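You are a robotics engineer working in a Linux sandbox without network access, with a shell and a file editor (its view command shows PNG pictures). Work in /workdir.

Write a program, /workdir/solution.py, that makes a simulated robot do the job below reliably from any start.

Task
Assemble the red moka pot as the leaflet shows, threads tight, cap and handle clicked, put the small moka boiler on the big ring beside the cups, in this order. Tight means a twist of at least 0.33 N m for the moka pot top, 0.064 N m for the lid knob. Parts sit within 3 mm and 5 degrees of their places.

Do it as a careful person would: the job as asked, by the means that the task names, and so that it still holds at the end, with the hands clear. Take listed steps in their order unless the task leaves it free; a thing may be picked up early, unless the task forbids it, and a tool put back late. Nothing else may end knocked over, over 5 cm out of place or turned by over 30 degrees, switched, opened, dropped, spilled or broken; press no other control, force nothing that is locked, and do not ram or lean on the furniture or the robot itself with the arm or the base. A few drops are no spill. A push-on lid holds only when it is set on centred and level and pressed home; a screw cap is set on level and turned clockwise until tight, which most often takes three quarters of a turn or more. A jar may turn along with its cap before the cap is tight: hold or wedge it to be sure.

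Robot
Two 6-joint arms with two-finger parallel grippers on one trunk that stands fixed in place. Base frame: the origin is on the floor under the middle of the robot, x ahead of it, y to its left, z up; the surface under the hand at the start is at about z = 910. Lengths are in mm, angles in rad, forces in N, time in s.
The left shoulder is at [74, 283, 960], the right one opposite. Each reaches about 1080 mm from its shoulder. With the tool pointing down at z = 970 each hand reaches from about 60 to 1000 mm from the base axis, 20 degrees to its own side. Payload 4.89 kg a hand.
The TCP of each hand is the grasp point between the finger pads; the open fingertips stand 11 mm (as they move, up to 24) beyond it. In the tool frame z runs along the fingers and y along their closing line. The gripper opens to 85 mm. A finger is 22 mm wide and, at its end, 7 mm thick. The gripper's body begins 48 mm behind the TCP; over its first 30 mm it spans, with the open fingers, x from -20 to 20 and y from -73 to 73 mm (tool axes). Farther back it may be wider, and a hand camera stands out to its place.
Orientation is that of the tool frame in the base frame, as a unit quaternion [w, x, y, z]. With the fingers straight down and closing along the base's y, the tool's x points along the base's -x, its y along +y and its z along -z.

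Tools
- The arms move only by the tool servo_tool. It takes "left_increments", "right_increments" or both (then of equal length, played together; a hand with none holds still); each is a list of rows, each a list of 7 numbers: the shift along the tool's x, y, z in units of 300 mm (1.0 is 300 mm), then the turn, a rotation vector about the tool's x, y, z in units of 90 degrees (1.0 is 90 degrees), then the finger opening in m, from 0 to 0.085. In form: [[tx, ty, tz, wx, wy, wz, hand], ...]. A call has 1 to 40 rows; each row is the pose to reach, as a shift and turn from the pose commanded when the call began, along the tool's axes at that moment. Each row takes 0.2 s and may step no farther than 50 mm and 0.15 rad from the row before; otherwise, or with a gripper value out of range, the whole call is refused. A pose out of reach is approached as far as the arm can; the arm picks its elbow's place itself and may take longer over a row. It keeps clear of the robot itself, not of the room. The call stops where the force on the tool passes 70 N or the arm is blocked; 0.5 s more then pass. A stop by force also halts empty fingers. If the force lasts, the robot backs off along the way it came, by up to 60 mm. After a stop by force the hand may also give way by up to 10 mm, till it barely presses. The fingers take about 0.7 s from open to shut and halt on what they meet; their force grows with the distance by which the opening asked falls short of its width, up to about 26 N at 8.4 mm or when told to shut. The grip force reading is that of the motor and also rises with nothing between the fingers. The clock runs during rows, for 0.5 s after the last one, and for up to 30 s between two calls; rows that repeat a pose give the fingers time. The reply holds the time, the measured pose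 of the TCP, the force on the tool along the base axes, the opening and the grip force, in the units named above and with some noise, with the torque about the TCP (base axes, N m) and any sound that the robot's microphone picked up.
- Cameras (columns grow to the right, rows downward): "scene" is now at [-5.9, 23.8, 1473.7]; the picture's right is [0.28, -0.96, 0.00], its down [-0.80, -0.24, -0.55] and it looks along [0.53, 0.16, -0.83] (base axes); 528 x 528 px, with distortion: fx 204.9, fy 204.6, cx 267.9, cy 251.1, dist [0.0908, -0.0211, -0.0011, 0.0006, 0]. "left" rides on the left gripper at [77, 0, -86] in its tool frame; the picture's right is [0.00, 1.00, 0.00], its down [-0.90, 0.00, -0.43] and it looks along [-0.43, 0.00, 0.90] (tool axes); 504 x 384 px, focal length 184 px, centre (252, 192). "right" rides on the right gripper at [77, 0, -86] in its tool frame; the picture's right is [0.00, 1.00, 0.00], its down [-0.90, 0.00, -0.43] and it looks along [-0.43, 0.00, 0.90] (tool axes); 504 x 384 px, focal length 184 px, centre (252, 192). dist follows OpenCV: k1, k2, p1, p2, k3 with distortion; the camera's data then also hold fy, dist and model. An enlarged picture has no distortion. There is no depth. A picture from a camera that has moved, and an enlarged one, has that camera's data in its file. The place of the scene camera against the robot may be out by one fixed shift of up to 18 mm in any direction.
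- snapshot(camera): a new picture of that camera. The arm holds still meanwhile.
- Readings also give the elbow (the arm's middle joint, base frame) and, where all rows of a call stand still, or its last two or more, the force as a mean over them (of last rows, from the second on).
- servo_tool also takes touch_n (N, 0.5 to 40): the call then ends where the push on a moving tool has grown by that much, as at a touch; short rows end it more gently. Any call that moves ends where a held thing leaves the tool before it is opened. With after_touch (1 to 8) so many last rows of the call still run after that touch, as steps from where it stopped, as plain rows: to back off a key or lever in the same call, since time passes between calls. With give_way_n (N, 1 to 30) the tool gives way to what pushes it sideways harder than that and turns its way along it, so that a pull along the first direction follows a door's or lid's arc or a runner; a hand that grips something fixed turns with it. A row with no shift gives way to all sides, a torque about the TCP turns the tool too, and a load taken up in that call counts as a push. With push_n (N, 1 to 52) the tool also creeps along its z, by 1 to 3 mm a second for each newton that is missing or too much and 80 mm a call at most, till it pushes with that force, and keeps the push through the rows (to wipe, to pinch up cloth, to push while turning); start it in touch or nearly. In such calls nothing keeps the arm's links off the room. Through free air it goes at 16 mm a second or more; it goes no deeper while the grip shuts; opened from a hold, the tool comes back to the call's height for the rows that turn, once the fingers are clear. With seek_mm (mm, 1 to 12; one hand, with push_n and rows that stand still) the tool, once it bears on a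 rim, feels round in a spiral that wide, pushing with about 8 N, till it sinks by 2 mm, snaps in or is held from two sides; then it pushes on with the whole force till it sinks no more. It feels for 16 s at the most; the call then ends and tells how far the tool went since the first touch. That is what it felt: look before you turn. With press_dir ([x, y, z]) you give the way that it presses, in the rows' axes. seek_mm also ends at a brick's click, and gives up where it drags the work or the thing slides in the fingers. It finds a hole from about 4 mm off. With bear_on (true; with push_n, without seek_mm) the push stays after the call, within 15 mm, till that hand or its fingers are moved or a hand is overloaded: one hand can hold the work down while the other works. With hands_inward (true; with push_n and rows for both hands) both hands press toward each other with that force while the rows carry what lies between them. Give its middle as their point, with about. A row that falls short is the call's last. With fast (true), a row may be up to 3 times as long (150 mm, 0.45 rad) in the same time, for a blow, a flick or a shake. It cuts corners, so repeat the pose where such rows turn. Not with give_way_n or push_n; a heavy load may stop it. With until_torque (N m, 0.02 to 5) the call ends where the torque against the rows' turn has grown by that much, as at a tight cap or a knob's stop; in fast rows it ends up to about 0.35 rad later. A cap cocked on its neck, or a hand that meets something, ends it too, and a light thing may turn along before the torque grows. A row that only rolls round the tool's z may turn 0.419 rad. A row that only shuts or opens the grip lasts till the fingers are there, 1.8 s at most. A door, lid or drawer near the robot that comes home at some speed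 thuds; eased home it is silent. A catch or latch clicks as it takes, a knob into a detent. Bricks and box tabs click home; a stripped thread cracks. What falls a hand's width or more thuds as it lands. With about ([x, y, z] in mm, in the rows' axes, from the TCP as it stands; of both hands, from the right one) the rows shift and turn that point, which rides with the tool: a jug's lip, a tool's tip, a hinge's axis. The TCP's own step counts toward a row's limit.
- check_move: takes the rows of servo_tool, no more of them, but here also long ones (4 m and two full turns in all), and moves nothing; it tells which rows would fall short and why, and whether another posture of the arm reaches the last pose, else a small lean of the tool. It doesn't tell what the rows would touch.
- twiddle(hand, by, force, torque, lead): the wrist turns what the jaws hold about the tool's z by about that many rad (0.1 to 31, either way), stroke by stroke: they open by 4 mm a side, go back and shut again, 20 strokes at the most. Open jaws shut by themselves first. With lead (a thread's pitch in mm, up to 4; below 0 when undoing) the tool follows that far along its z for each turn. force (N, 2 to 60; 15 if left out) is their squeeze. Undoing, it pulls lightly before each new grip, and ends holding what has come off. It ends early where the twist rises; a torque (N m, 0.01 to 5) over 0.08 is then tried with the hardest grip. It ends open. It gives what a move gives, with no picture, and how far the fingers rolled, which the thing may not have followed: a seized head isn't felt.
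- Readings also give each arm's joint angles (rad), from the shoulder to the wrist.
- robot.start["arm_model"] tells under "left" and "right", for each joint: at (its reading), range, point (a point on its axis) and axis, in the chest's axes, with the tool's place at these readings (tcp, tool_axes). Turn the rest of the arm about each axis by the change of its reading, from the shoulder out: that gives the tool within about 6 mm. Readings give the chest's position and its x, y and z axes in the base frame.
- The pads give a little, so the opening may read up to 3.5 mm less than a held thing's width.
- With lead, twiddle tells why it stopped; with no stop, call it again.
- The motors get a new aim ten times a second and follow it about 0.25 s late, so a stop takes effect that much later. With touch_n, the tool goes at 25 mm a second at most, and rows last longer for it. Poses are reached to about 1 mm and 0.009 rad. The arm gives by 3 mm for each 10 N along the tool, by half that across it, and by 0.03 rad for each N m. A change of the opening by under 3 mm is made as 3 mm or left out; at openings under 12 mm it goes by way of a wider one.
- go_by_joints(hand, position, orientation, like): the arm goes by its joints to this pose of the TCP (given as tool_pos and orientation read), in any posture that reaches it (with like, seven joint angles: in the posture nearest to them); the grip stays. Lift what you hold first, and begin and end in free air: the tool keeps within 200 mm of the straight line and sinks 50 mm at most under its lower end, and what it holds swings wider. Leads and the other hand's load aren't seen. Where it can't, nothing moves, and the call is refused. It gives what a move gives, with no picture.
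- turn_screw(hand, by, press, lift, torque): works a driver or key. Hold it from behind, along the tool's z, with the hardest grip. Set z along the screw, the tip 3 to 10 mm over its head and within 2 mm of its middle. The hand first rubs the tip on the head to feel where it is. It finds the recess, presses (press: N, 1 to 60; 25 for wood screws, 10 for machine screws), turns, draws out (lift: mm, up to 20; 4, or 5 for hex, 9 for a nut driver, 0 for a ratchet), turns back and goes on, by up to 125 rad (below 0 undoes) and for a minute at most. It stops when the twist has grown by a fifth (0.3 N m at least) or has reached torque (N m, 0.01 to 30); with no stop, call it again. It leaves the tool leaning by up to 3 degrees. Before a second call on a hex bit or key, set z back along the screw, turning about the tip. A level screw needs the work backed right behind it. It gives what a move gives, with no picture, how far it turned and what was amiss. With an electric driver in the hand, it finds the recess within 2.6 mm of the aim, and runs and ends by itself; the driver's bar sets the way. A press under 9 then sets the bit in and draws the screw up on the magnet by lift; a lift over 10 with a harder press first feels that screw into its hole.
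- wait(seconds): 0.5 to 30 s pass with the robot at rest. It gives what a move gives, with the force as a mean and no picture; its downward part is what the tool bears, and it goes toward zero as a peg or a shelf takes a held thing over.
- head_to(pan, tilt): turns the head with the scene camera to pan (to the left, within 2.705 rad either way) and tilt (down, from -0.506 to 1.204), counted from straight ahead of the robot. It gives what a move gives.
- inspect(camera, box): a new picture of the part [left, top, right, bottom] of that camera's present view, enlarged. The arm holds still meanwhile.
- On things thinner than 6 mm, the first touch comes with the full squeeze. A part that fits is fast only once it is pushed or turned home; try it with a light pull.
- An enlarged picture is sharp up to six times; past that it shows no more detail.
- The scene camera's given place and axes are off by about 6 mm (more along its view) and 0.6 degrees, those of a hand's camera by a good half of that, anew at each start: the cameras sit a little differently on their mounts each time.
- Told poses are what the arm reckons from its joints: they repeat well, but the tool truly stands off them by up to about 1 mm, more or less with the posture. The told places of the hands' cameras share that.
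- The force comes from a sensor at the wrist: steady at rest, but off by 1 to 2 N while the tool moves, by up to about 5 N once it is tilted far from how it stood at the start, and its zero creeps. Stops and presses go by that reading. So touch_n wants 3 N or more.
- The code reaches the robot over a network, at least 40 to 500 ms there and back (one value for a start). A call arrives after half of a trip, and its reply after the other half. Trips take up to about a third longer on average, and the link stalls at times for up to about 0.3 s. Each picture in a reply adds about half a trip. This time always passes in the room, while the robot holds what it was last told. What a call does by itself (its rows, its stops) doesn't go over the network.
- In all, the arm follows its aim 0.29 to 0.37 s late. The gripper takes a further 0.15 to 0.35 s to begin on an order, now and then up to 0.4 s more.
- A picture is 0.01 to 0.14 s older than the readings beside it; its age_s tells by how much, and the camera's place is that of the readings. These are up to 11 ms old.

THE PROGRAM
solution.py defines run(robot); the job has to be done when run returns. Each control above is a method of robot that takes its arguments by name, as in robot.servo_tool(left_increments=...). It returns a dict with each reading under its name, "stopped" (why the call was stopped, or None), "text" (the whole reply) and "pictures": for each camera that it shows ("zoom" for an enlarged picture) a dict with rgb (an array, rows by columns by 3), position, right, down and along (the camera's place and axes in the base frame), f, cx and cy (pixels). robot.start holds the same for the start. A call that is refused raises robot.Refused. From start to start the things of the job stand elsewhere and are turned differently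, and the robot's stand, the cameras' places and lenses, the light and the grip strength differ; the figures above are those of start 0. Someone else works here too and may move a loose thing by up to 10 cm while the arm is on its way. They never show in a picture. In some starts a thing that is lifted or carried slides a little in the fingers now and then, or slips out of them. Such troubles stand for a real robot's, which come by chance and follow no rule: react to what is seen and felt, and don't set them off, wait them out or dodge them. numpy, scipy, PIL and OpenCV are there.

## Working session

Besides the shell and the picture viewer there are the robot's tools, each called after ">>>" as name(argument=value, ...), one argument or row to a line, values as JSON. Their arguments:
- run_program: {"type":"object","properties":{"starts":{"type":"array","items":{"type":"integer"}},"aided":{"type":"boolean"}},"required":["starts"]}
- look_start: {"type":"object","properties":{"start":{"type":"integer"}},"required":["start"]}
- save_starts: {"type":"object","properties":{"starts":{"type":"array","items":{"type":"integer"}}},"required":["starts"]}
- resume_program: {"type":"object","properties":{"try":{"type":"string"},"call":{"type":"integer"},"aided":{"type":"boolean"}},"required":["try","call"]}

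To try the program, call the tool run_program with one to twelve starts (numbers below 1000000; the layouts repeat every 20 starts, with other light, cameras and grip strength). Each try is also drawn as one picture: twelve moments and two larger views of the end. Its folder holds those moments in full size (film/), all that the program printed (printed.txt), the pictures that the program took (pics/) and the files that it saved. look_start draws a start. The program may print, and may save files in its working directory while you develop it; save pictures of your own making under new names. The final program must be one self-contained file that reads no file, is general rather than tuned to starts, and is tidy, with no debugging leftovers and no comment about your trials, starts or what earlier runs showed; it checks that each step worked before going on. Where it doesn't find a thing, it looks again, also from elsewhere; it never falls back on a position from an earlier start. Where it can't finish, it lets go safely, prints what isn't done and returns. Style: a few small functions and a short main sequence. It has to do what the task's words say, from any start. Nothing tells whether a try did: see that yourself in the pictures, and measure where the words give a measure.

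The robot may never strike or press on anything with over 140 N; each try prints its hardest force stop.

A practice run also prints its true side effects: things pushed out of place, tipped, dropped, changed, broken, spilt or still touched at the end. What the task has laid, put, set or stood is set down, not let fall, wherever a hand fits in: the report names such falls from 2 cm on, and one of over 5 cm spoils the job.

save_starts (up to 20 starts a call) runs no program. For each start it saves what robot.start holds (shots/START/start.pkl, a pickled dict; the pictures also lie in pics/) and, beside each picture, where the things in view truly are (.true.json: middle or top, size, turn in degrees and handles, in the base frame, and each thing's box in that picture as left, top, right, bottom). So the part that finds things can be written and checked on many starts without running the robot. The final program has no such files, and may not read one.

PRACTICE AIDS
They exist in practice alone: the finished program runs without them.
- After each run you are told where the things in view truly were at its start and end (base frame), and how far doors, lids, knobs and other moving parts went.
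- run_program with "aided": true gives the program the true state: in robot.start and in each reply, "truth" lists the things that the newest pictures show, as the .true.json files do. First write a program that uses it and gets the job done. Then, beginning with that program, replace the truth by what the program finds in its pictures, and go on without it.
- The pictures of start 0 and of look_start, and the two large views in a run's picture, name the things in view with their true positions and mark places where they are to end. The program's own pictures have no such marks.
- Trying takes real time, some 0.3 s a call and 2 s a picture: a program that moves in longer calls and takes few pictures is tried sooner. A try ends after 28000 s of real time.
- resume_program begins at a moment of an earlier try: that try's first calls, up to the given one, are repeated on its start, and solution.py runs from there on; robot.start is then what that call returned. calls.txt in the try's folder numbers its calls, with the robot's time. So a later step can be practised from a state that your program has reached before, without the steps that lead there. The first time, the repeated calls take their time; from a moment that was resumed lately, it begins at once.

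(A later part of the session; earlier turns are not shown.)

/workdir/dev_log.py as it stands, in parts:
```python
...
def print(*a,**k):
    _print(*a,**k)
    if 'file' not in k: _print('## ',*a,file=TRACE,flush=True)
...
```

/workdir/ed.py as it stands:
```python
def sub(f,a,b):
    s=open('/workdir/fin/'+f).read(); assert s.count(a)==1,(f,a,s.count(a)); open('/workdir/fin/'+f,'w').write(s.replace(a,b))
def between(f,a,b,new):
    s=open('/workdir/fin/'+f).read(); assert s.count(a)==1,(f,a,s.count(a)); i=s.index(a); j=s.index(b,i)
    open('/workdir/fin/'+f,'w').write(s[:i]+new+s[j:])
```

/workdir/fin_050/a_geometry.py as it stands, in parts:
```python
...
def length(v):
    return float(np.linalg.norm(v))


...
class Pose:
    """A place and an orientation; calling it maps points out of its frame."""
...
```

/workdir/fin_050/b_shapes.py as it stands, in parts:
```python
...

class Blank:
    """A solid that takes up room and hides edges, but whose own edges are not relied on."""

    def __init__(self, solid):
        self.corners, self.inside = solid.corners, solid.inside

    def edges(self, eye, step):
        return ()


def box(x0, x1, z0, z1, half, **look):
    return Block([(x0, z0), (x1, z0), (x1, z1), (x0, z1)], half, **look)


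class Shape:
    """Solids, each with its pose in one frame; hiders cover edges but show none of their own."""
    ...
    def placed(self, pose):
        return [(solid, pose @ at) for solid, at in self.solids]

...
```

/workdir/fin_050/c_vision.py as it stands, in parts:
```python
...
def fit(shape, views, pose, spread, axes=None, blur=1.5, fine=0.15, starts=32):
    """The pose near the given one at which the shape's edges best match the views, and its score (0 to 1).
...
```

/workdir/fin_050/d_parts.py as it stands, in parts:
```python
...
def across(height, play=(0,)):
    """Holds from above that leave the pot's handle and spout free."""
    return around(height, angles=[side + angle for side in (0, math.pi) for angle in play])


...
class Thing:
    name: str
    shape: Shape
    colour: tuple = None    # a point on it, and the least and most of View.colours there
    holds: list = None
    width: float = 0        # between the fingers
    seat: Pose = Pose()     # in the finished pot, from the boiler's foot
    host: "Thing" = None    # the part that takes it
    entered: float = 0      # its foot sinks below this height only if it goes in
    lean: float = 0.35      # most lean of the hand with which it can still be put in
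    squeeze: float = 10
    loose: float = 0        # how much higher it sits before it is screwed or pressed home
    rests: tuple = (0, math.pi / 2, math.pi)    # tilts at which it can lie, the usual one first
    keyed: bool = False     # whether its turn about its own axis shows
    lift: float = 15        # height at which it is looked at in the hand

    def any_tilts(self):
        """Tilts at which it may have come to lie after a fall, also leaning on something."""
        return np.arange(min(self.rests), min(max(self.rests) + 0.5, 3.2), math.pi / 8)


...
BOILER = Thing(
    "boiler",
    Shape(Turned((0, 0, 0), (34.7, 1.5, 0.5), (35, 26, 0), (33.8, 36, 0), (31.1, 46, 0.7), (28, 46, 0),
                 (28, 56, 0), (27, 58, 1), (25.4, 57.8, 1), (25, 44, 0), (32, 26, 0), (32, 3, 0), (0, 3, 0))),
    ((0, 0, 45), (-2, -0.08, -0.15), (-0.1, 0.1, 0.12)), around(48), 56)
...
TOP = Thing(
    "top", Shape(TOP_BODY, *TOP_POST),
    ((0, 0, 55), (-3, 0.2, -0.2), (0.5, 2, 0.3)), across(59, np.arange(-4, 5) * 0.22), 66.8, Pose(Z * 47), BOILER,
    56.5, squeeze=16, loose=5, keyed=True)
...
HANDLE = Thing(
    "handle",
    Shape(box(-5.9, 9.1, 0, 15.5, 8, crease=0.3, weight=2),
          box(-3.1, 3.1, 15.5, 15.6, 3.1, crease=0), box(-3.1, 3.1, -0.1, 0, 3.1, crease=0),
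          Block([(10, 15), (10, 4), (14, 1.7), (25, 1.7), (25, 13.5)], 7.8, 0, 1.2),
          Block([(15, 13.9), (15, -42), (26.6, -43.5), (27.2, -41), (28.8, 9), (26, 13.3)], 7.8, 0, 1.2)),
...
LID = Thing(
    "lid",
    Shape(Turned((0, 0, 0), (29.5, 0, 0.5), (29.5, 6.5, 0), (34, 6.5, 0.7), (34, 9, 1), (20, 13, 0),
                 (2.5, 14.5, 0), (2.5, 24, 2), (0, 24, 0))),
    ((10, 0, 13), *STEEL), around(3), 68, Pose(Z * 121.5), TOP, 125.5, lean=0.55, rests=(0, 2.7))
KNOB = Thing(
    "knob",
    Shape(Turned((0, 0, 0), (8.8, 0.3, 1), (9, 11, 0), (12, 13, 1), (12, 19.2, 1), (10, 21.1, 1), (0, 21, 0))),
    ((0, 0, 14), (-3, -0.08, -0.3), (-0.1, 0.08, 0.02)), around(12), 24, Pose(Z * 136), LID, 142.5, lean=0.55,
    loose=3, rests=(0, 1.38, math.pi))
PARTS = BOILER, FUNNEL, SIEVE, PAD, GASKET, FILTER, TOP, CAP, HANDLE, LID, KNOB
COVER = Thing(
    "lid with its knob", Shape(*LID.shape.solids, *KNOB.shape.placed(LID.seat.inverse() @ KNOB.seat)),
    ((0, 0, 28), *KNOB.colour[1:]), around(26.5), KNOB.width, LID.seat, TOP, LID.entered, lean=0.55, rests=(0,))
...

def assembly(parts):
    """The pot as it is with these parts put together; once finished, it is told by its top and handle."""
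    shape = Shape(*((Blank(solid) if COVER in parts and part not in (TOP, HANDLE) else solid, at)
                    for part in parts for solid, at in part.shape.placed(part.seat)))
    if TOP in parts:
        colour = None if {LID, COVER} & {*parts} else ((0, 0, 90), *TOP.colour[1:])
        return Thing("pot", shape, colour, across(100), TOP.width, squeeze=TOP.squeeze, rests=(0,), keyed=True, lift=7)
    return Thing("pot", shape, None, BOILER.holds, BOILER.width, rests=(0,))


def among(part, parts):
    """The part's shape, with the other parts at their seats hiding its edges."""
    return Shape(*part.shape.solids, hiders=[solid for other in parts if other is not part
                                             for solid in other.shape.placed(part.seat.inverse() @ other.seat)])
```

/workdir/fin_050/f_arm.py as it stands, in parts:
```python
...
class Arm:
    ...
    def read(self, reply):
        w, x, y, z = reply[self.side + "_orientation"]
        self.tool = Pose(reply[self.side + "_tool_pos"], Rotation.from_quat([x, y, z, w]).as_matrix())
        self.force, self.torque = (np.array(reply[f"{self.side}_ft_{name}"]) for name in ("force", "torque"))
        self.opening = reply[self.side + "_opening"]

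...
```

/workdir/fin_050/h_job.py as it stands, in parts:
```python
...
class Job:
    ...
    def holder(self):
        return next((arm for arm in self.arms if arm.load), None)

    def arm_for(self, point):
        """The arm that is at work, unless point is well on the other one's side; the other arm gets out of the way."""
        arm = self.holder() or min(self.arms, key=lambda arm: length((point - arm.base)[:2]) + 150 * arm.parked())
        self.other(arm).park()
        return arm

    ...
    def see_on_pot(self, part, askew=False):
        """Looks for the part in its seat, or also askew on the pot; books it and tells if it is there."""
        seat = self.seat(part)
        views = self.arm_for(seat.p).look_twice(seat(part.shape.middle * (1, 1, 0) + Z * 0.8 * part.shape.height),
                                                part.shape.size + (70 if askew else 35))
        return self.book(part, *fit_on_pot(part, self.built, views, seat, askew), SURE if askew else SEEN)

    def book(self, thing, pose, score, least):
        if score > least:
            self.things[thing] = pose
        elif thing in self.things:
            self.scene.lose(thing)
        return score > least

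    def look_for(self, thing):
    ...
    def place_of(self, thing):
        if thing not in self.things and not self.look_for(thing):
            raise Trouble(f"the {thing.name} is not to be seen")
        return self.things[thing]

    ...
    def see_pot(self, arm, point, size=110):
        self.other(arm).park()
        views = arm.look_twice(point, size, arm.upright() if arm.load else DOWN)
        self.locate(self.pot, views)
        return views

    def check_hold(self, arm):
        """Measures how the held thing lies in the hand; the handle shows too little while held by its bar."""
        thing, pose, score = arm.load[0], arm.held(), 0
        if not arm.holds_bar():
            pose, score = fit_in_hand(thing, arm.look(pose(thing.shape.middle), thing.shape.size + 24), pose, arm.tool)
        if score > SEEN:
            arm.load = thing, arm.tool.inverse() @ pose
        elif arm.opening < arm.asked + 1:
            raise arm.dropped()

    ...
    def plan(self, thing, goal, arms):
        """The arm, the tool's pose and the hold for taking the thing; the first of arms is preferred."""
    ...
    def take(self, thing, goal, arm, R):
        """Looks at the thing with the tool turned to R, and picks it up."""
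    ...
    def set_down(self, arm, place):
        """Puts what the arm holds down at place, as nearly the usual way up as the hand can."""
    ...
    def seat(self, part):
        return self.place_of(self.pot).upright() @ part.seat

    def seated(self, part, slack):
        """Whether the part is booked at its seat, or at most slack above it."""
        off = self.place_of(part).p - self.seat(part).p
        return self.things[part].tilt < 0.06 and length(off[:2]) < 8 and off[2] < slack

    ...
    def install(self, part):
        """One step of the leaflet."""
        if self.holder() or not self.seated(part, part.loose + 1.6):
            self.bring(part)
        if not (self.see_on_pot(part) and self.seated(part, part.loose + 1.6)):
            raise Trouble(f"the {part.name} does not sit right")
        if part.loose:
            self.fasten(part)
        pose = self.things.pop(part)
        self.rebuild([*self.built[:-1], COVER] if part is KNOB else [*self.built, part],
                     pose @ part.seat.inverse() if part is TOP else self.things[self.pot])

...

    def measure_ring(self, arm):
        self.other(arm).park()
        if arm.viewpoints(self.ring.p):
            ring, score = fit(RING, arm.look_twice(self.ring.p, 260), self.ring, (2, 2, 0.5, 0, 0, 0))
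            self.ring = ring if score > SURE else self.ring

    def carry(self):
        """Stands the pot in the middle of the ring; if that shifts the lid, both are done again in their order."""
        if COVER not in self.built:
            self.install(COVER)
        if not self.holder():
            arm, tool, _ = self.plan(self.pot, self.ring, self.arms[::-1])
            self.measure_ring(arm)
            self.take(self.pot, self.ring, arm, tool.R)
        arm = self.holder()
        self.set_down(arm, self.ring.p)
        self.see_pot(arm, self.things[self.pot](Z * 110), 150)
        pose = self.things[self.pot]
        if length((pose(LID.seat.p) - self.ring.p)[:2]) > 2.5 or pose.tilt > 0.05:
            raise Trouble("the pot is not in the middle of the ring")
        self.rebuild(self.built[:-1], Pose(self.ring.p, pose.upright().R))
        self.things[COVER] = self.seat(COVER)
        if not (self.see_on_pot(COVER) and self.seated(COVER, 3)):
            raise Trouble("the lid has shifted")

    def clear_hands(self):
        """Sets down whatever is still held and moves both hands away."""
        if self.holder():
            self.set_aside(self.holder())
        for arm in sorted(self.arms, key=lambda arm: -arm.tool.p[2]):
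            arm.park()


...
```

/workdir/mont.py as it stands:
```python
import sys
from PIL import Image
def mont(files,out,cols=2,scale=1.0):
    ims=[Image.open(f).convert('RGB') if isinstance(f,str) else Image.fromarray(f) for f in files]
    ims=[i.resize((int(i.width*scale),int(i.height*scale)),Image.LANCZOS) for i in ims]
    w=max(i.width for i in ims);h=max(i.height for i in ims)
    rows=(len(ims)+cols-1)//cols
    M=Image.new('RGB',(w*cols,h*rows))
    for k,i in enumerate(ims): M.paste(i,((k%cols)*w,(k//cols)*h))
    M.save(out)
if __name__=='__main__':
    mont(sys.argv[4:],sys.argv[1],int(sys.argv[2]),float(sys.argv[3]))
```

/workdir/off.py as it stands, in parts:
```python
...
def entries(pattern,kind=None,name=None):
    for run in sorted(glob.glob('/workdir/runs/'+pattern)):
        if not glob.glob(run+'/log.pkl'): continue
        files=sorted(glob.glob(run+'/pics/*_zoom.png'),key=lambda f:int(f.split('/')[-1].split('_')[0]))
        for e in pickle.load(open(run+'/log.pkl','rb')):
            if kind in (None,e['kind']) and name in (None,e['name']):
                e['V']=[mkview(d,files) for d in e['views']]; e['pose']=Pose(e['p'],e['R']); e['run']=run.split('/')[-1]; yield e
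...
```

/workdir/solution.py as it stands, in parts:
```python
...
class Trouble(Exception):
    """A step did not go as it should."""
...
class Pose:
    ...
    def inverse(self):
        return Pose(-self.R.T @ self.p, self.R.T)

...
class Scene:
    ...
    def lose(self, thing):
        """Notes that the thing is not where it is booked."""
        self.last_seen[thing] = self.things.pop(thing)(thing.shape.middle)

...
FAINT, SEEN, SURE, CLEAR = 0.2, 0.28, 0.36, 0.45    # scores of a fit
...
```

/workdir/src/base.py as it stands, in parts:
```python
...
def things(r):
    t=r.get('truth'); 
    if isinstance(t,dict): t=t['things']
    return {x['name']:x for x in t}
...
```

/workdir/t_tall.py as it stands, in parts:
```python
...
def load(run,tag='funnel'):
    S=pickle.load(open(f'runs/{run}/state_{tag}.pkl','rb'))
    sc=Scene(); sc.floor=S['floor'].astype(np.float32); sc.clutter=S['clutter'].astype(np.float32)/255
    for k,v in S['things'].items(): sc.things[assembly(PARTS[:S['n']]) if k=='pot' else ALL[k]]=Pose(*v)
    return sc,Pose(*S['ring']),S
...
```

```bash
cd /workdir && export OMP_NUM_THREADS=1 OPENBLAS_NUM_THREADS=1 && cat > t_body2.py <<'E'
exec(open('/workdir/off.py').read())
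import time
def variant(shown):
    return Shape(*((solid if part in shown else Blank(solid), at) for part in PARTS for solid, at in part.shape.placed(part.seat)))
VAR={'full':variant(PARTS),'TH':variant([TOP,HANDLE]),'T':variant([TOP]),'BTH':variant([BOILER,TOP,HANDLE]),'BT':variant([BOILER,TOP])}
for pat in sys.argv[1:]:
  last=None
  for e in entries(pat,name='pot'):
    new=e['run']>='048'
    if e.get('built')==(10 if new else 11) and e['kind'] in('fit_anyhow','check_hold') and last!=(e['run'],e['call']):
        last=(e['run'],e['call']); p0=Pose(e['p0'],e['R0'])
        if p0.tilt>0.1: continue
        out=[]; ref=None
        for k,s in VAR.items():
            q,sc=fit(s,e['V'],p0,(3,3,3,.15,.15,.02))
            ref=ref or q
            out.append(f"{k} {sc:.2f} ({length(q(Z*100)-ref(Z*100)):.1f},{math.degrees(q.tilt):.1f})")
        print(e['run'][4:],e['kind'][:5],'hob' if p0.p[0]>660 and p0.p[1]<-100 else '   ',*out,flush=True)
E
(timeout 560 python3 t_body2.py '045_*' > o1.txt &  timeout 560 python3 t_body2.py '047_*' '050_*' > o2.txt; wait); cat o1.txt o2.txt
```

```text
start100 fit_a     full 0.42 (0.0,0.2) TH 0.45 (1.1,0.4) T 0.48 (0.6,0.9) BTH 0.42 (0.9,0.4) BT 0.42 (0.7,0.7)
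start100 check     full 0.36 (0.0,0.3) TH 0.43 (2.2,1.1) T 0.48 (5.6,0.6) BTH 0.40 (2.0,0.3) BT 0.41 (5.6,0.8)
start100 check hob full 0.45 (0.0,0.6) TH 0.47 (0.5,0.6) T 0.71 (0.5,0.2) BTH 0.45 (0.5,0.6) BT 0.60 (0.5,0.2)
start100 fit_a hob full 0.43 (0.0,0.1) TH 0.42 (0.5,0.9) T 0.54 (2.3,0.3) BTH 0.34 (0.5,0.3) BT 0.44 (2.5,0.1)
start101 fit_a     full 0.39 (0.0,0.5) TH 0.45 (0.7,0.3) T 0.40 (0.5,1.0) BTH 0.42 (0.8,0.2) BT 0.33 (0.8,0.5)
start101 check     full 0.32 (0.0,0.1) TH 0.38 (1.6,0.2) T 0.44 (6.8,1.0) BTH 0.35 (1.6,0.2) BT 0.39 (6.4,0.9)
start101 check hob full 0.35 (0.0,0.9) TH 0.37 (0.6,0.4) T 0.55 (0.3,0.4) BTH 0.33 (0.6,0.3) BT 0.43 (0.3,0.4)
start101 fit_a hob full 0.40 (0.0,0.2) TH 0.37 (0.3,0.9) T 0.43 (0.5,2.1) BTH 0.29 (0.3,0.8) BT 0.26 (4.0,7.9)
start102 fit_a     full 0.38 (0.0,0.3) TH 0.41 (0.6,0.2) T 0.44 (0.7,0.6) BTH 0.38 (0.7,0.1) BT 0.37 (0.8,0.5)
start102 check     full 0.29 (0.0,0.6) TH 0.38 (0.5,0.5) T 0.34 (4.4,0.4) BTH 0.36 (0.5,0.6) BT 0.30 (3.9,1.8)
start102 check hob full 0.35 (0.0,0.7) TH 0.41 (1.3,0.5) T 0.65 (0.3,0.1) BTH 0.37 (1.1,0.6) BT 0.51 (0.2,0.1)
start102 fit_a hob full 0.39 (0.0,0.1) TH 0.39 (0.7,2.1) T 0.46 (2.4,0.1) BTH 0.31 (0.7,1.9) BT 0.36 (2.4,0.2)
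start103 fit_a     full 0.52 (0.0,0.2) TH 0.53 (0.6,0.2) T 0.54 (1.2,1.9) BTH 0.49 (0.7,0.2) BT 0.44 (1.0,0.4)
start103 check     full 0.47 (0.0,0.3) TH 0.46 (1.0,0.4) T 0.54 (5.8,1.1) BTH 0.43 (0.9,0.1) BT 0.50 (5.6,1.0)
start103 check hob full 0.52 (0.0,0.2) TH 0.55 (1.4,0.0) T 0.69 (2.1,0.1) BTH 0.52 (1.3,0.1) BT 0.59 (2.0,0.1)
start103 fit_a hob full 0.57 (0.0,0.2) TH 0.49 (0.5,0.7) T 0.57 (1.3,0.4) BTH 0.41 (0.4,0.3) BT 0.48 (0.4,0.2)
start104 fit_a     full 0.28 (0.0,0.4) TH 0.18 (0.8,1.5) T 0.42 (2.8,1.5) BTH 0.19 (0.3,0.8) BT 0.36 (2.5,0.5)
start104 check     full 0.32 (0.0,0.3) TH 0.41 (4.9,2.6) T 0.43 (8.0,1.1) BTH 0.38 (5.0,2.4) BT 0.37 (7.8,1.0)
start104 check hob full 0.35 (0.0,0.5) TH 0.41 (0.7,2.1) T 0.57 (2.0,0.8) BTH 0.38 (0.6,1.8) BT 0.44 (1.8,0.7)
start104 fit_a hob full 0.42 (0.0,0.4) TH 0.37 (0.5,0.8) T 0.44 (1.1,0.2) BTH 0.32 (0.5,0.6) BT 0.33 (1.1,0.1)
start105 fit_a     full 0.35 (0.0,0.4) TH 0.50 (0.4,0.5) T 0.47 (2.9,0.3) BTH 0.45 (0.6,0.2) BT 0.37 (0.7,0.8)
start105 check     full 0.45 (0.0,0.6) TH 0.46 (0.8,0.8) T 0.54 (1.2,0.7) BTH 0.43 (1.0,0.4) BT 0.49 (1.4,0.5)
start105 check hob full 0.44 (0.0,0.1) TH 0.46 (0.4,0.8) T 0.67 (1.3,0.7) BTH 0.42 (0.4,0.8) BT 0.55 (1.3,0.7)
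start105 fit_a hob full 0.51 (0.0,0.3) TH 0.44 (0.8,0.7) T 0.53 (1.8,0.7) BTH 0.38 (0.7,0.4) BT 0.41 (2.3,0.0)
start106 fit_a     full 0.48 (0.0,0.2) TH 0.50 (0.5,0.4) T 0.52 (0.9,0.4) BTH 0.46 (0.6,0.2) BT 0.44 (1.0,0.3)
start106 check     full 0.39 (0.0,0.3) TH 0.44 (1.6,0.4) T 0.52 (3.9,0.4) BTH 0.42 (1.5,0.7) BT 0.47 (3.2,0.3)
start106 check hob full 0.48 (0.0,0.1) TH 0.50 (0.0,0.3) T 0.68 (0.4,0.7) BTH 0.46 (0.2,0.1) BT 0.56 (6.8,3.6)
start106 fit_a hob full 0.52 (0.0,0.2) TH 0.44 (0.4,0.8) T 0.54 (1.5,0.6) BTH 0.40 (0.3,0.2) BT 0.40 (1.3,0.2)
start107 fit_a     full 0.43 (0.0,0.4) TH 0.45 (0.2,0.4) T 0.41 (3.0,2.0) BTH 0.42 (0.4,0.2) BT 0.32 (1.5,0.2)
start107 check     full 0.30 (0.0,1.0) TH 0.41 (2.2,0.2) T 0.37 (3.1,2.7) BTH 0.38 (2.1,0.1) BT 0.34 (1.4,0.3)
start107 check hob full 0.36 (0.0,0.8) TH 0.42 (0.3,1.2) T 0.64 (0.8,1.0) BTH 0.38 (0.3,1.2) BT 0.51 (0.9,1.0)
start107 fit_a hob full 0.38 (0.0,0.3) TH 0.39 (0.5,0.7) T 0.46 (0.4,0.2) BTH 0.34 (0.7,0.4) BT 0.35 (0.4,0.1)
start108 fit_a     full 0.30 (0.0,0.6) TH 0.15 (1.6,5.3) T 0.29 (4.6,10.3) BTH 0.14 (1.1,0.4) BT 0.33 (1.3,0.7)
start108 check     full 0.39 (0.0,0.7) TH 0.44 (2.1,1.1) T 0.50 (2.3,1.3) BTH 0.39 (1.4,1.4) BT 0.44 (2.1,1.0)
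start108 check hob full 0.40 (0.0,0.2) TH 0.40 (0.7,0.4) T 0.55 (1.3,0.6) BTH 0.37 (0.5,0.4) BT 0.44 (1.2,0.5)
start108 fit_a hob full 0.40 (0.0,0.2) TH 0.38 (1.9,1.8) T 0.47 (1.6,0.6) BTH 0.33 (1.8,1.6) BT 0.34 (1.6,0.5)
start109 fit_a     full 0.37 (0.0,0.7) TH 0.39 (3.9,1.0) T 0.38 (0.5,1.0) BTH 0.33 (3.9,0.8) BT 0.31 (0.5,0.3)
start109 check     full 0.38 (0.0,0.3) TH 0.40 (2.0,3.3) T 0.46 (7.6,0.6) BTH 0.37 (1.4,3.0) BT 0.34 (9.5,5.9)
start109 check hob full 0.40 (0.0,0.4) TH 0.42 (0.3,0.1) T 0.62 (0.9,0.2) BTH 0.40 (0.3,0.1) BT 0.51 (0.9,0.2)
start109 fit_a hob full 0.45 (0.0,0.5) TH 0.44 (0.3,0.8) T 0.52 (0.8,0.8) BTH 0.39 (0.3,0.8) BT 0.40 (0.7,0.7)
start110 fit_a     full 0.46 (0.0,0.6) TH 0.52 (0.8,0.2) T 0.55 (1.5,0.7) BTH 0.49 (0.8,0.3) BT 0.43 (2.1,0.3)
start110 check     full 0.45 (0.0,0.2) TH 0.51 (0.9,0.3) T 0.56 (4.8,0.7) BTH 0.49 (0.9,0.1) BT 0.49 (4.5,0.6)
start110 check hob full 0.49 (0.0,0.8) TH 0.51 (0.7,1.1) T 0.72 (0.4,0.7) BTH 0.48 (0.8,0.9) BT 0.61 (0.3,0.6)
start110 fit_a hob full 0.44 (0.0,0.1) TH 0.50 (0.6,0.4) T 0.54 (0.9,0.5) BTH 0.45 (0.6,0.4) BT 0.47 (1.0,0.5)
start111 fit_a     full 0.43 (0.0,0.5) TH 0.49 (0.7,0.3) T 0.47 (0.9,1.9) BTH 0.46 (0.8,0.4) BT 0.40 (0.9,0.4)
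start111 check     full 0.37 (0.0,0.3) TH 0.42 (1.4,0.7) T 0.48 (6.3,0.4) BTH 0.39 (1.5,0.7) BT 0.36 (5.9,0.4)
start111 check hob full 0.37 (0.0,0.6) TH 0.44 (0.4,0.2) T 0.58 (0.9,0.1) BTH 0.41 (0.4,0.2) BT 0.47 (0.9,0.1)
start111 fit_a hob full 0.40 (0.0,0.4) TH 0.39 (0.3,1.3) T 0.49 (1.4,0.8) BTH 0.33 (0.3,0.5) BT 0.37 (1.4,0.3)
start112 fit_a     full 0.39 (0.0,0.3) TH 0.44 (1.0,0.3) T 0.42 (1.9,1.4) BTH 0.40 (1.1,0.4) BT 0.32 (1.1,0.5)
start112 check     full 0.32 (0.0,0.2) TH 0.42 (3.4,1.7) T 0.43 (6.9,3.3) BTH 0.38 (2.5,0.3) BT 0.41 (4.5,0.5)
start112 check hob full 0.36 (0.0,0.5) TH 0.38 (1.6,0.8) T 0.59 (0.7,1.0) BTH 0.36 (1.6,0.9) BT 0.48 (0.8,1.0)
start112 fit_a hob full 0.39 (0.0,0.2) TH 0.37 (0.3,0.2) T 0.47 (1.5,0.3) BTH 0.32 (0.3,0.3) BT 0.36 (1.4,0.3)
start113 fit_a     full 0.36 (0.0,0.4) TH 0.42 (1.3,1.2) T 0.39 (4.0,1.2) BTH 0.39 (1.2,1.2) BT 0.21 (4.7,13.7)
start113 check     full 0.38 (0.0,0.2) TH 0.41 (0.1,0.5) T 0.52 (13.3,5.2) BTH 0.41 (0.2,0.3) BT 0.45 (0.9,0.1)
start113 check hob full 0.32 (0.0,0.7) TH 0.31 (2.4,1.5) T 0.46 (1.2,3.9) BTH 0.30 (2.4,1.5) BT 0.43 (12.8,6.0)
start113 fit_a hob full 0.30 (0.0,0.5) TH 0.33 (1.7,1.7) T 0.42 (0.7,2.1) BTH 0.29 (1.7,1.7) BT 0.34 (1.0,2.1)
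start114 fit_a     full 0.45 (0.0,0.5) TH 0.48 (0.6,0.2) T 0.50 (1.3,1.2) BTH 0.43 (0.5,0.4) BT 0.43 (0.3,0.4)
start114 check     full 0.52 (0.0,0.2) TH 0.57 (1.5,1.3) T 0.39 (22.0,4.7) BTH 0.58 (0.9,0.3) BT 0.50 (13.7,0.7)
start114 check hob full 0.45 (0.0,0.4) TH 0.47 (0.7,0.9) T 0.55 (6.9,1.5) BTH 0.47 (0.6,0.8) BT 0.52 (2.2,2.5)
start114 fit_a hob full 0.44 (0.0,0.4) TH 0.47 (0.4,0.3) T 0.55 (1.2,0.1) BTH 0.43 (0.4,0.2) BT 0.44 (1.2,0.1)
start115 fit_a     full 0.46 (0.0,0.4) TH 0.50 (0.5,0.2) T 0.51 (1.2,1.3) BTH 0.48 (0.5,0.4) BT 0.42 (0.5,0.6)
start115 check     full 0.37 (0.0,0.5) TH 0.47 (1.0,1.5) T 0.51 (6.3,1.4) BTH 0.42 (1.6,2.0) BT 0.45 (4.8,1.1)
start115 check hob full 0.44 (0.0,0.5) TH 0.50 (0.2,0.4) T 0.72 (0.2,1.2) BTH 0.48 (0.2,0.4) BT 0.60 (0.3,1.1)
start115 fit_a hob full 0.53 (0.0,0.1) TH 0.44 (0.6,1.1) T 0.54 (1.8,0.6) BTH 0.40 (0.8,0.5) BT 0.41 (2.0,0.1)
start116 fit_a     full 0.39 (0.0,0.4) TH 0.52 (1.1,0.8) T 0.50 (2.8,2.1) BTH 0.32 (1.9,2.7) BT 0.44 (0.9,0.5)
start116 check     full 0.46 (0.0,0.4) TH 0.46 (1.8,2.5) T 0.57 (3.4,0.3) BTH 0.44 (1.3,2.4) BT 0.49 (3.6,0.4)
start116 check hob full 0.49 (0.0,0.5) TH 0.47 (0.4,0.1) T 0.71 (4.1,0.1) BTH 0.45 (0.4,0.2) BT 0.59 (4.0,0.2)
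start116 fit_a hob full 0.55 (0.0,0.3) TH 0.50 (0.5,1.0) T 0.54 (0.7,0.7) BTH 0.40 (0.7,0.7) BT 0.42 (0.9,0.4)
start117 fit_a     full 0.45 (0.0,0.2) TH 0.44 (0.3,0.4) T 0.50 (1.9,0.6) BTH 0.41 (0.7,0.3) BT 0.41 (1.9,0.6)
start117 check     full 0.45 (0.0,0.2) TH 0.48 (2.0,0.8) T 0.51 (1.6,0.3) BTH 0.44 (2.1,0.9) BT 0.43 (1.5,0.1)
start117 check hob full 0.44 (0.0,0.3) TH 0.51 (1.7,0.6) T 0.59 (1.7,0.3) BTH 0.46 (1.6,0.5) BT 0.51 (1.7,0.3)
start117 fit_a hob full 0.46 (0.0,0.1) TH 0.47 (0.3,0.3) T 0.55 (0.9,0.8) BTH 0.40 (0.3,0.4) BT 0.41 (1.4,0.2)
start118 fit_a     full 0.37 (0.0,0.6) TH 0.42 (3.8,0.3) T 0.38 (1.6,5.1) BTH 0.37 (3.7,0.3) BT 0.34 (0.6,0.7)
start118 fit_a     full 0.37 (0.0,0.5) TH 0.46 (4.0,0.5) T 0.33 (5.3,6.2) BTH 0.40 (1.5,0.3) BT 0.32 (0.7,0.3)
start118 check     full 0.38 (0.0,0.5) TH 0.49 (4.7,1.0) T 0.49 (4.7,1.0) BTH 0.39 (2.1,1.3) BT 0.39 (2.1,1.3)
start118 check hob full 0.35 (0.0,0.9) TH 0.50 (8.2,3.0) T 0.50 (8.2,3.0) BTH 0.43 (8.1,2.9) BT 0.43 (8.1,2.9)
start118 fit_a hob full 0.43 (0.0,0.3) TH 0.43 (0.3,0.8) T 0.46 (1.1,0.4) BTH 0.35 (0.3,0.5) BT 0.34 (1.2,0.3)
start124 fit_a     full 0.49 (0.0,0.6) TH 0.52 (0.3,0.6) T 0.49 (0.6,1.6) BTH 0.48 (0.5,0.0) BT 0.43 (1.2,0.2)
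start124 check     full 0.41 (0.0,0.3) TH 0.47 (1.5,1.6) T 0.52 (4.1,1.0) BTH 0.42 (0.6,0.5) BT 0.45 (3.5,0.8)
start124 check hob full 0.42 (0.0,0.2) TH 0.45 (0.8,0.8) T 0.60 (0.6,0.8) BTH 0.41 (1.1,0.3) BT 0.45 (4.6,3.5)
start124 fit_a hob full 0.50 (0.0,0.1) TH 0.46 (0.8,0.8) T 0.53 (0.3,1.1) BTH 0.39 (1.0,0.7) BT 0.41 (1.4,0.1)
start125 fit_a     full 0.43 (0.0,1.1) TH 0.49 (0.6,0.7) T 0.45 (2.0,1.7) BTH 0.44 (0.8,0.2) BT 0.37 (1.1,0.7)
start125 check     full 0.43 (0.0,0.6) TH 0.45 (1.4,1.2) T 0.50 (3.2,0.7) BTH 0.43 (1.3,0.8) BT 0.49 (3.5,1.0)
start125 fit_a     full 0.21 (0.0,3.1) TH 0.29 (0.8,3.1) T 0.34 (6.6,1.1) BTH 0.30 (1.3,2.5) BT 0.35 (8.2,2.3)
start125 check     full 0.24 (0.0,2.5) TH 0.47 (1.6,5.8) T 0.47 (1.6,5.8) BTH 0.39 (6.8,3.3) BT 0.39 (6.8,3.3)
start125 check hob full 0.24 (0.0,0.2) TH 0.53 (0.5,1.4) T 0.53 (0.5,1.4) BTH 0.48 (9.0,3.0) BT 0.48 (9.0,3.0)
start125 fit_a hob full 0.22 (0.0,0.6) TH 0.44 (3.7,3.3) T 0.47 (1.3,1.3) BTH 0.35 (1.2,0.7) BT 0.38 (0.4,0.3)
start129 fit_a     full 0.32 (0.0,0.4) TH 0.39 (3.3,1.0) T 0.30 (4.2,3.7) BTH 0.34 (3.3,0.7) BT 0.25 (5.5,10.3)
start129 check     full 0.30 (0.0,0.4) TH 0.38 (1.6,0.1) T 0.38 (6.3,1.1) BTH 0.35 (1.4,0.5) BT 0.33 (6.1,1.0)
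start129 check hob full 0.37 (0.0,0.6) TH 0.39 (0.3,0.7) T 0.63 (0.6,0.2) BTH 0.37 (0.3,0.6) BT 0.52 (0.6,0.2)
start129 fit_a hob full 0.34 (0.0,0.3) TH 0.37 (0.5,0.3) T 0.47 (0.8,1.1) BTH 0.32 (0.5,0.3) BT 0.33 (1.5,0.2)
start136 fit_a     full 0.43 (0.0,0.4) TH 0.46 (0.3,0.4) T 0.40 (1.1,3.5) BTH 0.42 (0.4,0.2) BT 0.37 (1.0,0.6)
start136 check     full 0.36 (0.0,0.4) TH 0.39 (4.0,5.1) T 0.46 (6.3,1.8) BTH 0.38 (3.7,4.9) BT 0.36 (6.2,1.5)
start136 check hob full 0.35 (0.0,0.5) TH 0.38 (0.8,1.0) T 0.56 (1.2,0.3) BTH 0.33 (4.5,4.4) BT 0.44 (1.2,0.3)
start136 fit_a hob full 0.38 (0.0,0.3) TH 0.34 (0.3,0.3) T 0.48 (3.1,0.9) BTH 0.30 (0.5,0.4) BT 0.27 (5.4,9.0)
start119 fit_a     full 0.36 (0.0,0.1) TH 0.50 (0.2,0.7) T 0.49 (1.9,0.4) BTH 0.46 (0.3,0.3) BT 0.45 (1.7,0.1)
start119 fit_a     full 0.36 (0.0,0.4) TH 0.42 (0.7,0.2) T 0.36 (1.1,1.1) BTH 0.39 (0.8,0.3) BT 0.32 (0.7,0.5)
start119 check     full 0.25 (0.0,0.4) TH 0.34 (2.6,1.1) T 0.35 (4.6,0.3) BTH 0.31 (4.6,0.2) BT 0.30 (6.9,0.6)
start119 check hob full 0.32 (0.0,0.3) TH 0.36 (2.0,0.7) T 0.58 (0.5,0.2) BTH 0.34 (0.3,0.1) BT 0.45 (0.5,0.2)
start119 fit_a hob full 0.33 (0.0,0.3) TH 0.28 (0.3,0.6) T 0.41 (1.6,0.9) BTH 0.25 (0.3,0.6) BT 0.30 (1.4,0.5)
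```

```bash
cd /workdir && cat ed.py && cat > /tmp/e1.py <<'E'
from ed import *
between('b_shapes.py','class Blank:','def box(','')
sub('d_parts.py','''    lift: float = 15        # height at which it is looked at in the hand
''','''    lift: float = 15        # height at which it is looked at in the hand
    clarity: float = 1      # share of the usual score that a fit of it gets
''')
between('d_parts.py','def assembly(parts):','def among(','''def assembly(parts, hiders=()):
    """The pot as it is with these parts put together."""
    shape = Shape(*(solid for part in parts for solid in part.shape.placed(part.seat)), hiders=hiders)
    if TOP in parts:
        colour = None if parts[-1] in (LID, COVER) else ((0, 0, 90), *TOP.colour[1:])
        return Thing("pot", shape, colour, across(100), TOP.width, squeeze=TOP.squeeze, rests=(0,), keyed=True, lift=7,
                     clarity=0.75 if HANDLE in parts else 1)
    return Thing("pot", shape, None, BOILER.holds, BOILER.width, rests=(0,))


''')
sub('h_job.py','''        if score > least:
            self.things[thing] = pose
        elif thing in self.things:
            self.scene.lose(thing)
        return score > least
''','''        if seen := score > least * thing.clarity:
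            self.things[thing] = pose
        elif thing in self.things:
            self.scene.lose(thing)
        return seen
''')
sub('h_job.py','''        if score > SEEN:
            arm.load = thing,''','''        if score > SEEN * thing.clarity:
            arm.load = thing,''')
between('h_job.py','        pose = self.things.pop(part)\n        self.rebuild','    def measure_ring','''        pose, former = self.things.pop(part), self.things.pop(self.pot)
        self.built = [*self.built[:-1], COVER] if part is KNOB else [*self.built, part]
        self.pot = assembly(self.built)
        self.things[self.pot] = pose @ part.seat.inverse() if part is TOP else former

''')
between('h_job.py','    def carry(self):','    def clear_hands','''    def mend_lid(self):
        """Looks at the finished pot and its lid separately, and puts the lid right if it has shifted."""
        self.built = [part for part in self.built if part is not COVER]
        self.pot.shape = assembly(self.built, COVER.shape.placed(COVER.seat)).shape
        if not self.holder():
            self.see_pot(self.arm_for(self.place_of(self.pot).p), self.things[self.pot](Z * 110), 150)
            self.scene.last_seen[COVER] = self.seat(COVER).p
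        self.install(COVER)

    def carry(self):
        """Stands the pot in the middle of the ring."""
        if self.attempt and not (self.holder() and COVER in self.built):
            self.mend_lid()
        if not self.holder():
            arm, tool, _ = self.plan(self.pot, self.ring, self.arms[::-1])
            self.measure_ring(arm)
            self.take(self.pot, self.ring, arm, tool.R)
        self.set_down(self.holder(), self.ring.p)
        self.things[self.pot] = Pose(self.ring.p, self.things[self.pot].R)
        if not (self.see_on_pot(COVER) and self.seated(COVER, 3)):
            raise Trouble("the lid has shifted")
        if length((self.things.pop(COVER).p - self.ring.p)[:2]) > 2.5:
            raise Trouble("the pot is not in the middle of the ring")

''')
E
cp /tmp/e1.py e1.py && python3 e1.py && rm e1.py && ./mk2.sh && grep -n "Blank\|rebuild" solution.py; awk 'length>120' solution.py; grep -n "call" runs/050_start119/trace.txt | head -3; python3 - <<'E'
import pickle
for r in ('047_start125','050_start119','048_start125','049_start125'):
    try: print(r, pickle.load(open(f'/workdir/runs/{r}/state_g.pkl','rb'))['call'])
    except Exception as e: print(r,e)
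E
```

```text
def sub(f,a,b):
    s=open('/workdir/fin/'+f).read(); assert s.count(a)==1,(f,a,s.count(a)); open('/workdir/fin/'+f,'w').write(s.replace(a,b))
def between(f,a,b,new):
    s=open('/workdir/fin/'+f).read(); assert s.count(a)==1,(f,a,s.count(a)); i=s.index(a); j=s.index(b,i)
    open('/workdir/fin/'+f,'w').write(s[:i]+new+s[j:])
047_start125 562
050_start119 641
048_start125 [Errno 2] No such file or directory: '/workdir/runs/048_start125/state_g.pkl'
049_start125 562
```

```bash
cd /workdir && for f in runs/0[345]*/trace.txt; do awk -v r=$f '/> carry/{c=1} c&&/^## /&&!/real|assembled/{print r, $0}' $f | cut -c1-140 | head -4; done; grep -l "> carry" runs/0[345]*/trace.txt | wc -l
```

```text
runs/040_start11/trace.txt ##  Trouble: the pot is not where it was seen
runs/040_start11/trace.txt ##  Trouble: the pot is not to be seen
runs/040_start11/trace.txt ##  abort too many surveys
runs/040_start13/trace.txt ##  slip pot [769.  17. 953.] REAL
runs/040_start13/trace.txt ##  Trouble: the thing has slipped out of the fingers
runs/040_start13/trace.txt ##  Trouble: the pot is not to be seen
runs/040_start13/trace.txt ##  abort too many surveys
runs/041_start17/trace.txt ##  Trouble: the pot is not in the middle of the ring
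runs/041_start29/trace.txt ##  Trouble: the right arm cannot look at [ 845. -144. 1022.]
runs/041_start29/trace.txt ##  Trouble: the right arm cannot look at [ 845. -144. 1022.]
runs/041_start33/trace.txt ##  Trouble: the load has touched something on the way
runs/041_start34/trace.txt ##  Trouble: the right arm cannot look at [ 895. -346. 1022.]
runs/041_start34/trace.txt ##  Trouble: the right arm cannot look at [ 895. -346. 1022.]
runs/041_start34/trace.txt ##  Trouble: the right arm cannot look at [ 896. -346. 1022.]
runs/041_start34/trace.txt ##  Trouble: the right arm cannot look at [ 895. -346. 1022.]
runs/047_start118/trace.txt ##  Trouble: the pot is not where it was seen
runs/047_start118/trace.txt ##  Trouble: the pot is not to be seen
runs/047_start125/trace.txt ##  Trouble: the load has touched something on the way
runs/047_start125/trace.txt ##  Trouble: the pot is not in the middle of the ring
runs/047_start125/trace.txt ##  Trouble: the pot is not where it was seen
runs/047_start125/trace.txt ##  Trouble: the pot is not to be seen
runs/049_start125/trace.txt ##  Trouble: the lid has shifted
runs/050_start119/trace.txt ##  Trouble: the pot is not where it was seen
runs/050_start119/trace.txt ##  Trouble: the pot is not to be seen
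runs/050_start119/trace.txt ##  Trouble: the pot is not to be seen
runs/050_start119/trace.txt ##  Trouble: the pot is not to be seen
47
```

```bash
cd /workdir && awk '/> carry/{f=1} f' runs/047_start118/trace.txt | grep -v -e genexpr -e inspect | cut -c1-220 | grep -e '#' | head -50; echo; awk '/> carry/{f=1} f' runs/040_start11/trace.txt | grep -v -e genexpr -e inspect | cut -c1-220 | grep -e '#' | head -30
```

```text
  # > carry real 1259 cpu 89
  # measure_ring ring 0.51 at [ 845.5 -194.2  911.6] d [0.3 0.3 0.1] rot [0. 0. 0.] tilt 0.0 yaw 0 
  # > take pot  right  real 1269 cpu 89
  # fit_anyhow pot 0.32 at [630.5 106.7 909.3] d [0.5 1.1 0.2] rot [ 0.2 -0.   0. ] tilt 0.6 yaw 179 true [632.0, 104.0] foot 910.0 tilt 0 yaw 21.0
  # fit_anyhow pot 0.27 at [630.6 106.7 909.3] d [ 0.1  0.  -0. ] rot [ 0.  -0.  -0.3] tilt 0.6 yaw 95 true [632.0, 104.0] foot 910.0 tilt 0 yaw 21.0
  # fit_anyhow pot 0.32 at [630.6 106.6 909.3] d [0.5 1.1 0.2] rot [ 0.2 -0.   0. ] tilt 0.6 yaw 179 true [632.0, 104.0] foot 910.0 tilt 0 yaw 21.0
  # fit_anyhow pot 0.27 at [630.6 106.7 909.3] d [ 0.1  0.1 -0. ] rot [ 0.  -0.  -0.3] tilt 0.6 yaw 95 true [632.0, 104.0] foot 910.0 tilt 0 yaw 21.0
##  Trouble: the pot is not where it was seen
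  # > carry real 1300 cpu 106
  # > look_for pot real 1300 cpu 106
  # > see_on_counter pot   real 1306 cpu 106
  # candidates pot [] true [632.0, 104.0] foot 910.0 tilt 0 yaw 21.0 took 2
  # > see_on_counter pot   real 1359 cpu 108
  # candidates pot [] true [632.0, 104.0] foot 910.0 tilt 0 yaw 21.0 took 22
##  Trouble: the pot is not to be seen
  # > carry real 1381 cpu 116
  # > look_for pot real 1381 cpu 116
  # > see_on_counter pot   real 1392 cpu 116
  # candidates pot [(array([630., 106., 909.]), 0)] true [632.0, 104.0] foot 910.0 tilt 0 yaw 21.0 took 41
  # see_on_counter pot 0.51 at [630.5 106.4 909.1] d [0.5 0.1 0.2] rot [ 0.1 -0.2 -0. ] tilt 0.4 yaw 177 true [632.0, 104.0] foot 910.0 tilt 0 yaw 21.0
  # see_on_counter pot 0.51 at [630.4 106.2 909.1] d [-0.  -0.2 -0. ] rot [-0.1  0.  -0.1] tilt 0.3 yaw 177 true [632.0, 104.0] foot 910.0 tilt 0 yaw 21.0
  # measure_ring ring 0.52 at [ 845.4 -194.6  911.5] d [-0.  -0.3 -0.1] rot [0. 0. 0.] tilt 0.0 yaw 0 
  # > take pot  right  real 1496 cpu 168
  # fit_anyhow pot 0.37 at [630.5 106.3 908.9] d [ 0.   0.1 -0.2] rot [ 0.1 -0.1 -0. ] tilt 0.5 yaw 177 true [632.0, 104.0] foot 910.0 tilt 0 yaw 21.0
  # fit_anyhow pot 0.37 at [630.5 106.4 908.9] d [ 0.   0.1 -0. ] rot [ 0.  -0.   0.1] tilt 0.5 yaw 177 true [632.0, 104.0] foot 910.0 tilt 0 yaw 21.0
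  # fit_anyhow pot 0.37 at [630.5 106.3 908.9] d [ 0.   0.1 -0.2] rot [ 0.1 -0.1 -0. ] tilt 0.5 yaw 177 true [632.0, 104.0] foot 910.0 tilt 0 yaw 21.0
  # fit_anyhow pot 0.37 at [630.5 106.4 908.9] d [ 0.1  0.1 -0. ] rot [ 0.  -0.   0.1] tilt 0.5 yaw 177 true [632.0, 104.0] foot 910.0 tilt 0 yaw 21.0
  # locate pot 0.37 at [629.9 106.7 909.2] d [-0.6  0.3  0.4] rot [0.1 0.2 0. ] tilt 0.5 yaw 177 true [632.0, 104.0] foot 910.0 tilt 0 yaw 21.0
  # locate pot 0.37 at [629.9 106.7 909.2] d [-0. -0. -0.] rot [-0.   0.  -0.1] tilt 0.5 yaw 177 true [632.0, 104.0] foot 910.0 tilt 0 yaw 21.0
  # check_hold pot 0.38 at [629.8 106.4 916.3] d [-0.2  0.6 -0.2] rot [-0.1  0.2  0. ] tilt 0.5 yaw 177 true [632.0, 104.0] foot 917.0 tilt 0 yaw 21.0
  # check_hold pot 0.38 at [629.8 106.4 916.3] d [-0.2  0.6 -0.2] rot [-0.1  0.2 -0. ] tilt 0.5 yaw 177 true [632.0, 104.0] foot 917.0 tilt 0 yaw 21.0
  # > set_down right  real 1555 cpu 193
  # check_hold pot 0.36 at [ 847.5 -195.8  925.3] d [ 1.8  0.2 -0.1] rot [-0.2  0.7 -0. ] tilt 0.9 yaw 165 true [847.0, -198.0] foot 926.0 tilt 0 yaw 10.0
  # check_hold pot 0.35 at [ 847.5 -195.8  925.3] d [ 1.8  0.2 -0.1] rot [-0.2  0.7  0. ] tilt 0.9 yaw 165 true [847.0, -198.0] foot 926.0 tilt 0 yaw 10.0
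  # release pot foot [ 844.7 -194.4  911.7] tilt 0.3
  # fit_anyhow pot 0.43 at [ 845.3 -194.5  911.5] d [ 0.6 -0.1 -0.1] rot [-0.3 -0.4 -0. ] tilt 0.3 yaw 165 true [846.0, -197.0] foot 912.0 tilt 0 yaw 9.0
  # fit_anyhow pot 0.43 at [ 845.4 -194.5  911.5] d [ 0.  -0.1 -0. ] rot [-0.  -0.  -0.1] tilt 0.3 yaw 165 true [846.0, -197.0] foot 912.0 tilt 0 yaw 9.0
  # fit_anyhow pot 0.43 at [ 845.3 -194.5  911.6] d [ 0.6 -0.1 -0.1] rot [-0.3 -0.4 -0. ] tilt 0.3 yaw 165 true [846.0, -197.0] foot 912.0 tilt 0 yaw 9.0
  # fit_anyhow pot 0.43 at [ 845.4 -194.5  911.5] d [ 0.  -0.1 -0. ] rot [-0.  -0.  -0.1] tilt 0.3 yaw 165 true [846.0, -197.0] foot 912.0 tilt 0 yaw 9.0
##  The moka pot is assembled and stands on the ring.
##  real 1642 cpu 210

  # > carry real 1522 cpu 202
  # > take pot  right  real 1522 cpu 202
  # fit_anyhow pot 0.27 at [531.7  50.4 909.5] d [-1.6 -0.7 -0.1] rot [ 0.3  0.  -0. ] tilt 0.3 yaw -179 true [534.0, 53.0] foot 910.0 tilt 0 yaw 132.0
  # fit_anyhow pot 0.39 at [531.   50.8 909.7] d [-0.7  0.4  0.2] rot [0.1 0.3 1.7] tilt 0.6 yaw 140 true [534.0, 53.0] foot 910.0 tilt 0 yaw 132.0
  # fit_anyhow pot 0.27 at [531.7  50.5 909.5] d [-1.5 -0.6 -0.1] rot [ 0.4  0.  -0. ] tilt 0.4 yaw -179 true [534.0, 53.0] foot 910.0 tilt 0 yaw 132.0
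  # fit_anyhow pot 0.39 at [531.   50.8 909.7] d [-0.8  0.3  0.2] rot [0.1 0.3 1.7] tilt 0.6 yaw 140 true [534.0, 53.0] foot 910.0 tilt 0 yaw 132.0
  # fit_anyhow pot 0.30 at [531.8  50.6 909.5] d [-0.  -0.1 -0. ] rot [-0.1  0.   0. ] tilt 0.4 yaw 155 true [534.0, 53.0] foot 910.0 tilt 0 yaw 132.0
  # fit_anyhow pot 0.39 at [531.   50.9 909.7] d [-0.8  0.3  0.2] rot [ 0.   0.3 -2.1] tilt 0.6 yaw 140 true [534.0, 53.0] foot 910.0 tilt 0 yaw 132.0
  # locate pot 0.38 at [531.   50.8 909.8] d [ 0.1 -0.   0.1] rot [-0.  0.  0.] tilt 0.6 yaw 140 true [534.0, 53.0] foot 910.0 tilt 0 yaw 132.0
  # locate pot 0.38 at [531.1  50.8 909.8] d [ 0.  0. -0.] rot [ 0. -0.  0.] tilt 0.6 yaw 140 true [534.0, 53.0] foot 910.0 tilt 0 yaw 132.0
  # check_hold pot 0.34 at [532.2  49.8 924.5] d [-1.6  0.  -0.4] rot [-0.4 -0.7 -0.7] tilt 0.5 yaw 141 true [533.0, 52.0] foot 925.0 tilt 0 yaw 132.0
  # check_hold pot 0.35 at [532.2  49.8 924.5] d [-1.6  0.1 -0.3] rot [-0.4 -0.7 -0.7] tilt 0.5 yaw 141 true [533.0, 52.0] foot 925.0 tilt 0 yaw 132.0
  # > set_down right  real 1567 cpu 223
  # check_hold pot 0.34 at [ 793.6 -247.5  930.5] d [0.3 0.2 0.2] rot [ 0.   0.1 -0.4] tilt 0.3 yaw 135 true [796.0, -245.0] foot 930.0 tilt 1 yaw 126.0
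  # check_hold pot 0.34 at [ 793.6 -247.5  930.5] d [0.2 0.2 0.2] rot [ 0.   0.1 -0.4] tilt 0.3 yaw 135 true [796.0, -245.0] foot 930.0 tilt 1 yaw 126.0
  # release pot foot [ 793.8 -246.9  911.5] tilt 0.3
  # fit_anyhow pot 0.39 at [ 793.8 -247.1  911.7] d [-0.  -0.2  0.2] rot [-0.1 -0.   0. ] tilt 0.2 yaw 135 true [796.0, -244.0] foot 912.0 tilt 0 yaw 125.0
  # fit_anyhow pot 0.26 at [ 795.3 -247.4  911.5] d [ 1.5 -0.3 -0.2] rot [-0.1 -0.6 -0.3] tilt 0.4 yaw -154 true [796.0, -244.0] foot 912.0 tilt 0 yaw 125.0
  # fit_anyhow pot 0.39 at [ 793.7 -247.1  911.7] d [-0.1 -0.1  0.2] rot [-0.1  0.   0. ] tilt 0.2 yaw 135 true [796.0, -244.0] foot 912.0 tilt 0 yaw 125.0
  # fit_anyhow pot 0.26 at [ 795.4 -247.3  911.4] d [ 1.7 -0.2 -0.3] rot [-0.1 -0.6  2.6] tilt 0.5 yaw -151 true [796.0, -244.0] foot 912.0 tilt 0 yaw 125.0
  # fit_anyhow pot 0.29 at [ 794.4 -247.5  911.6] d [ 0.5 -0.7 -0.1] rot [-0.3 -0.2  0. ] tilt 0.1 yaw -162 true [796.0, -244.0] foot 912.0 tilt 0 yaw 125.0
  # fit_anyhow pot 0.29 at [ 794.7 -247.4  911.6] d [ 0.4  0.  -0.1] rot [ 0.  -0.1 -6.7] tilt 0.2 yaw -163 true [796.0, -244.0] foot 912.0 tilt 0 yaw 125.0
##  Trouble: the pot is not where it was seen
  # > carry real 1611 cpu 237
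  # > look_for pot real 1611 cpu 237
  # > see_on_counter pot   real 1619 cpu 237
  # candidates pot [] true [796.0, -244.0] foot 912.0 tilt 0 yaw 125.0 took 21
  # > see_on_counter pot   real 1693 cpu 258
  # candidates pot [] true [796.0, -244.0] foot 912.0 tilt 0 yaw 125.0 took 14
##  Trouble: the pot is not to be seen
```

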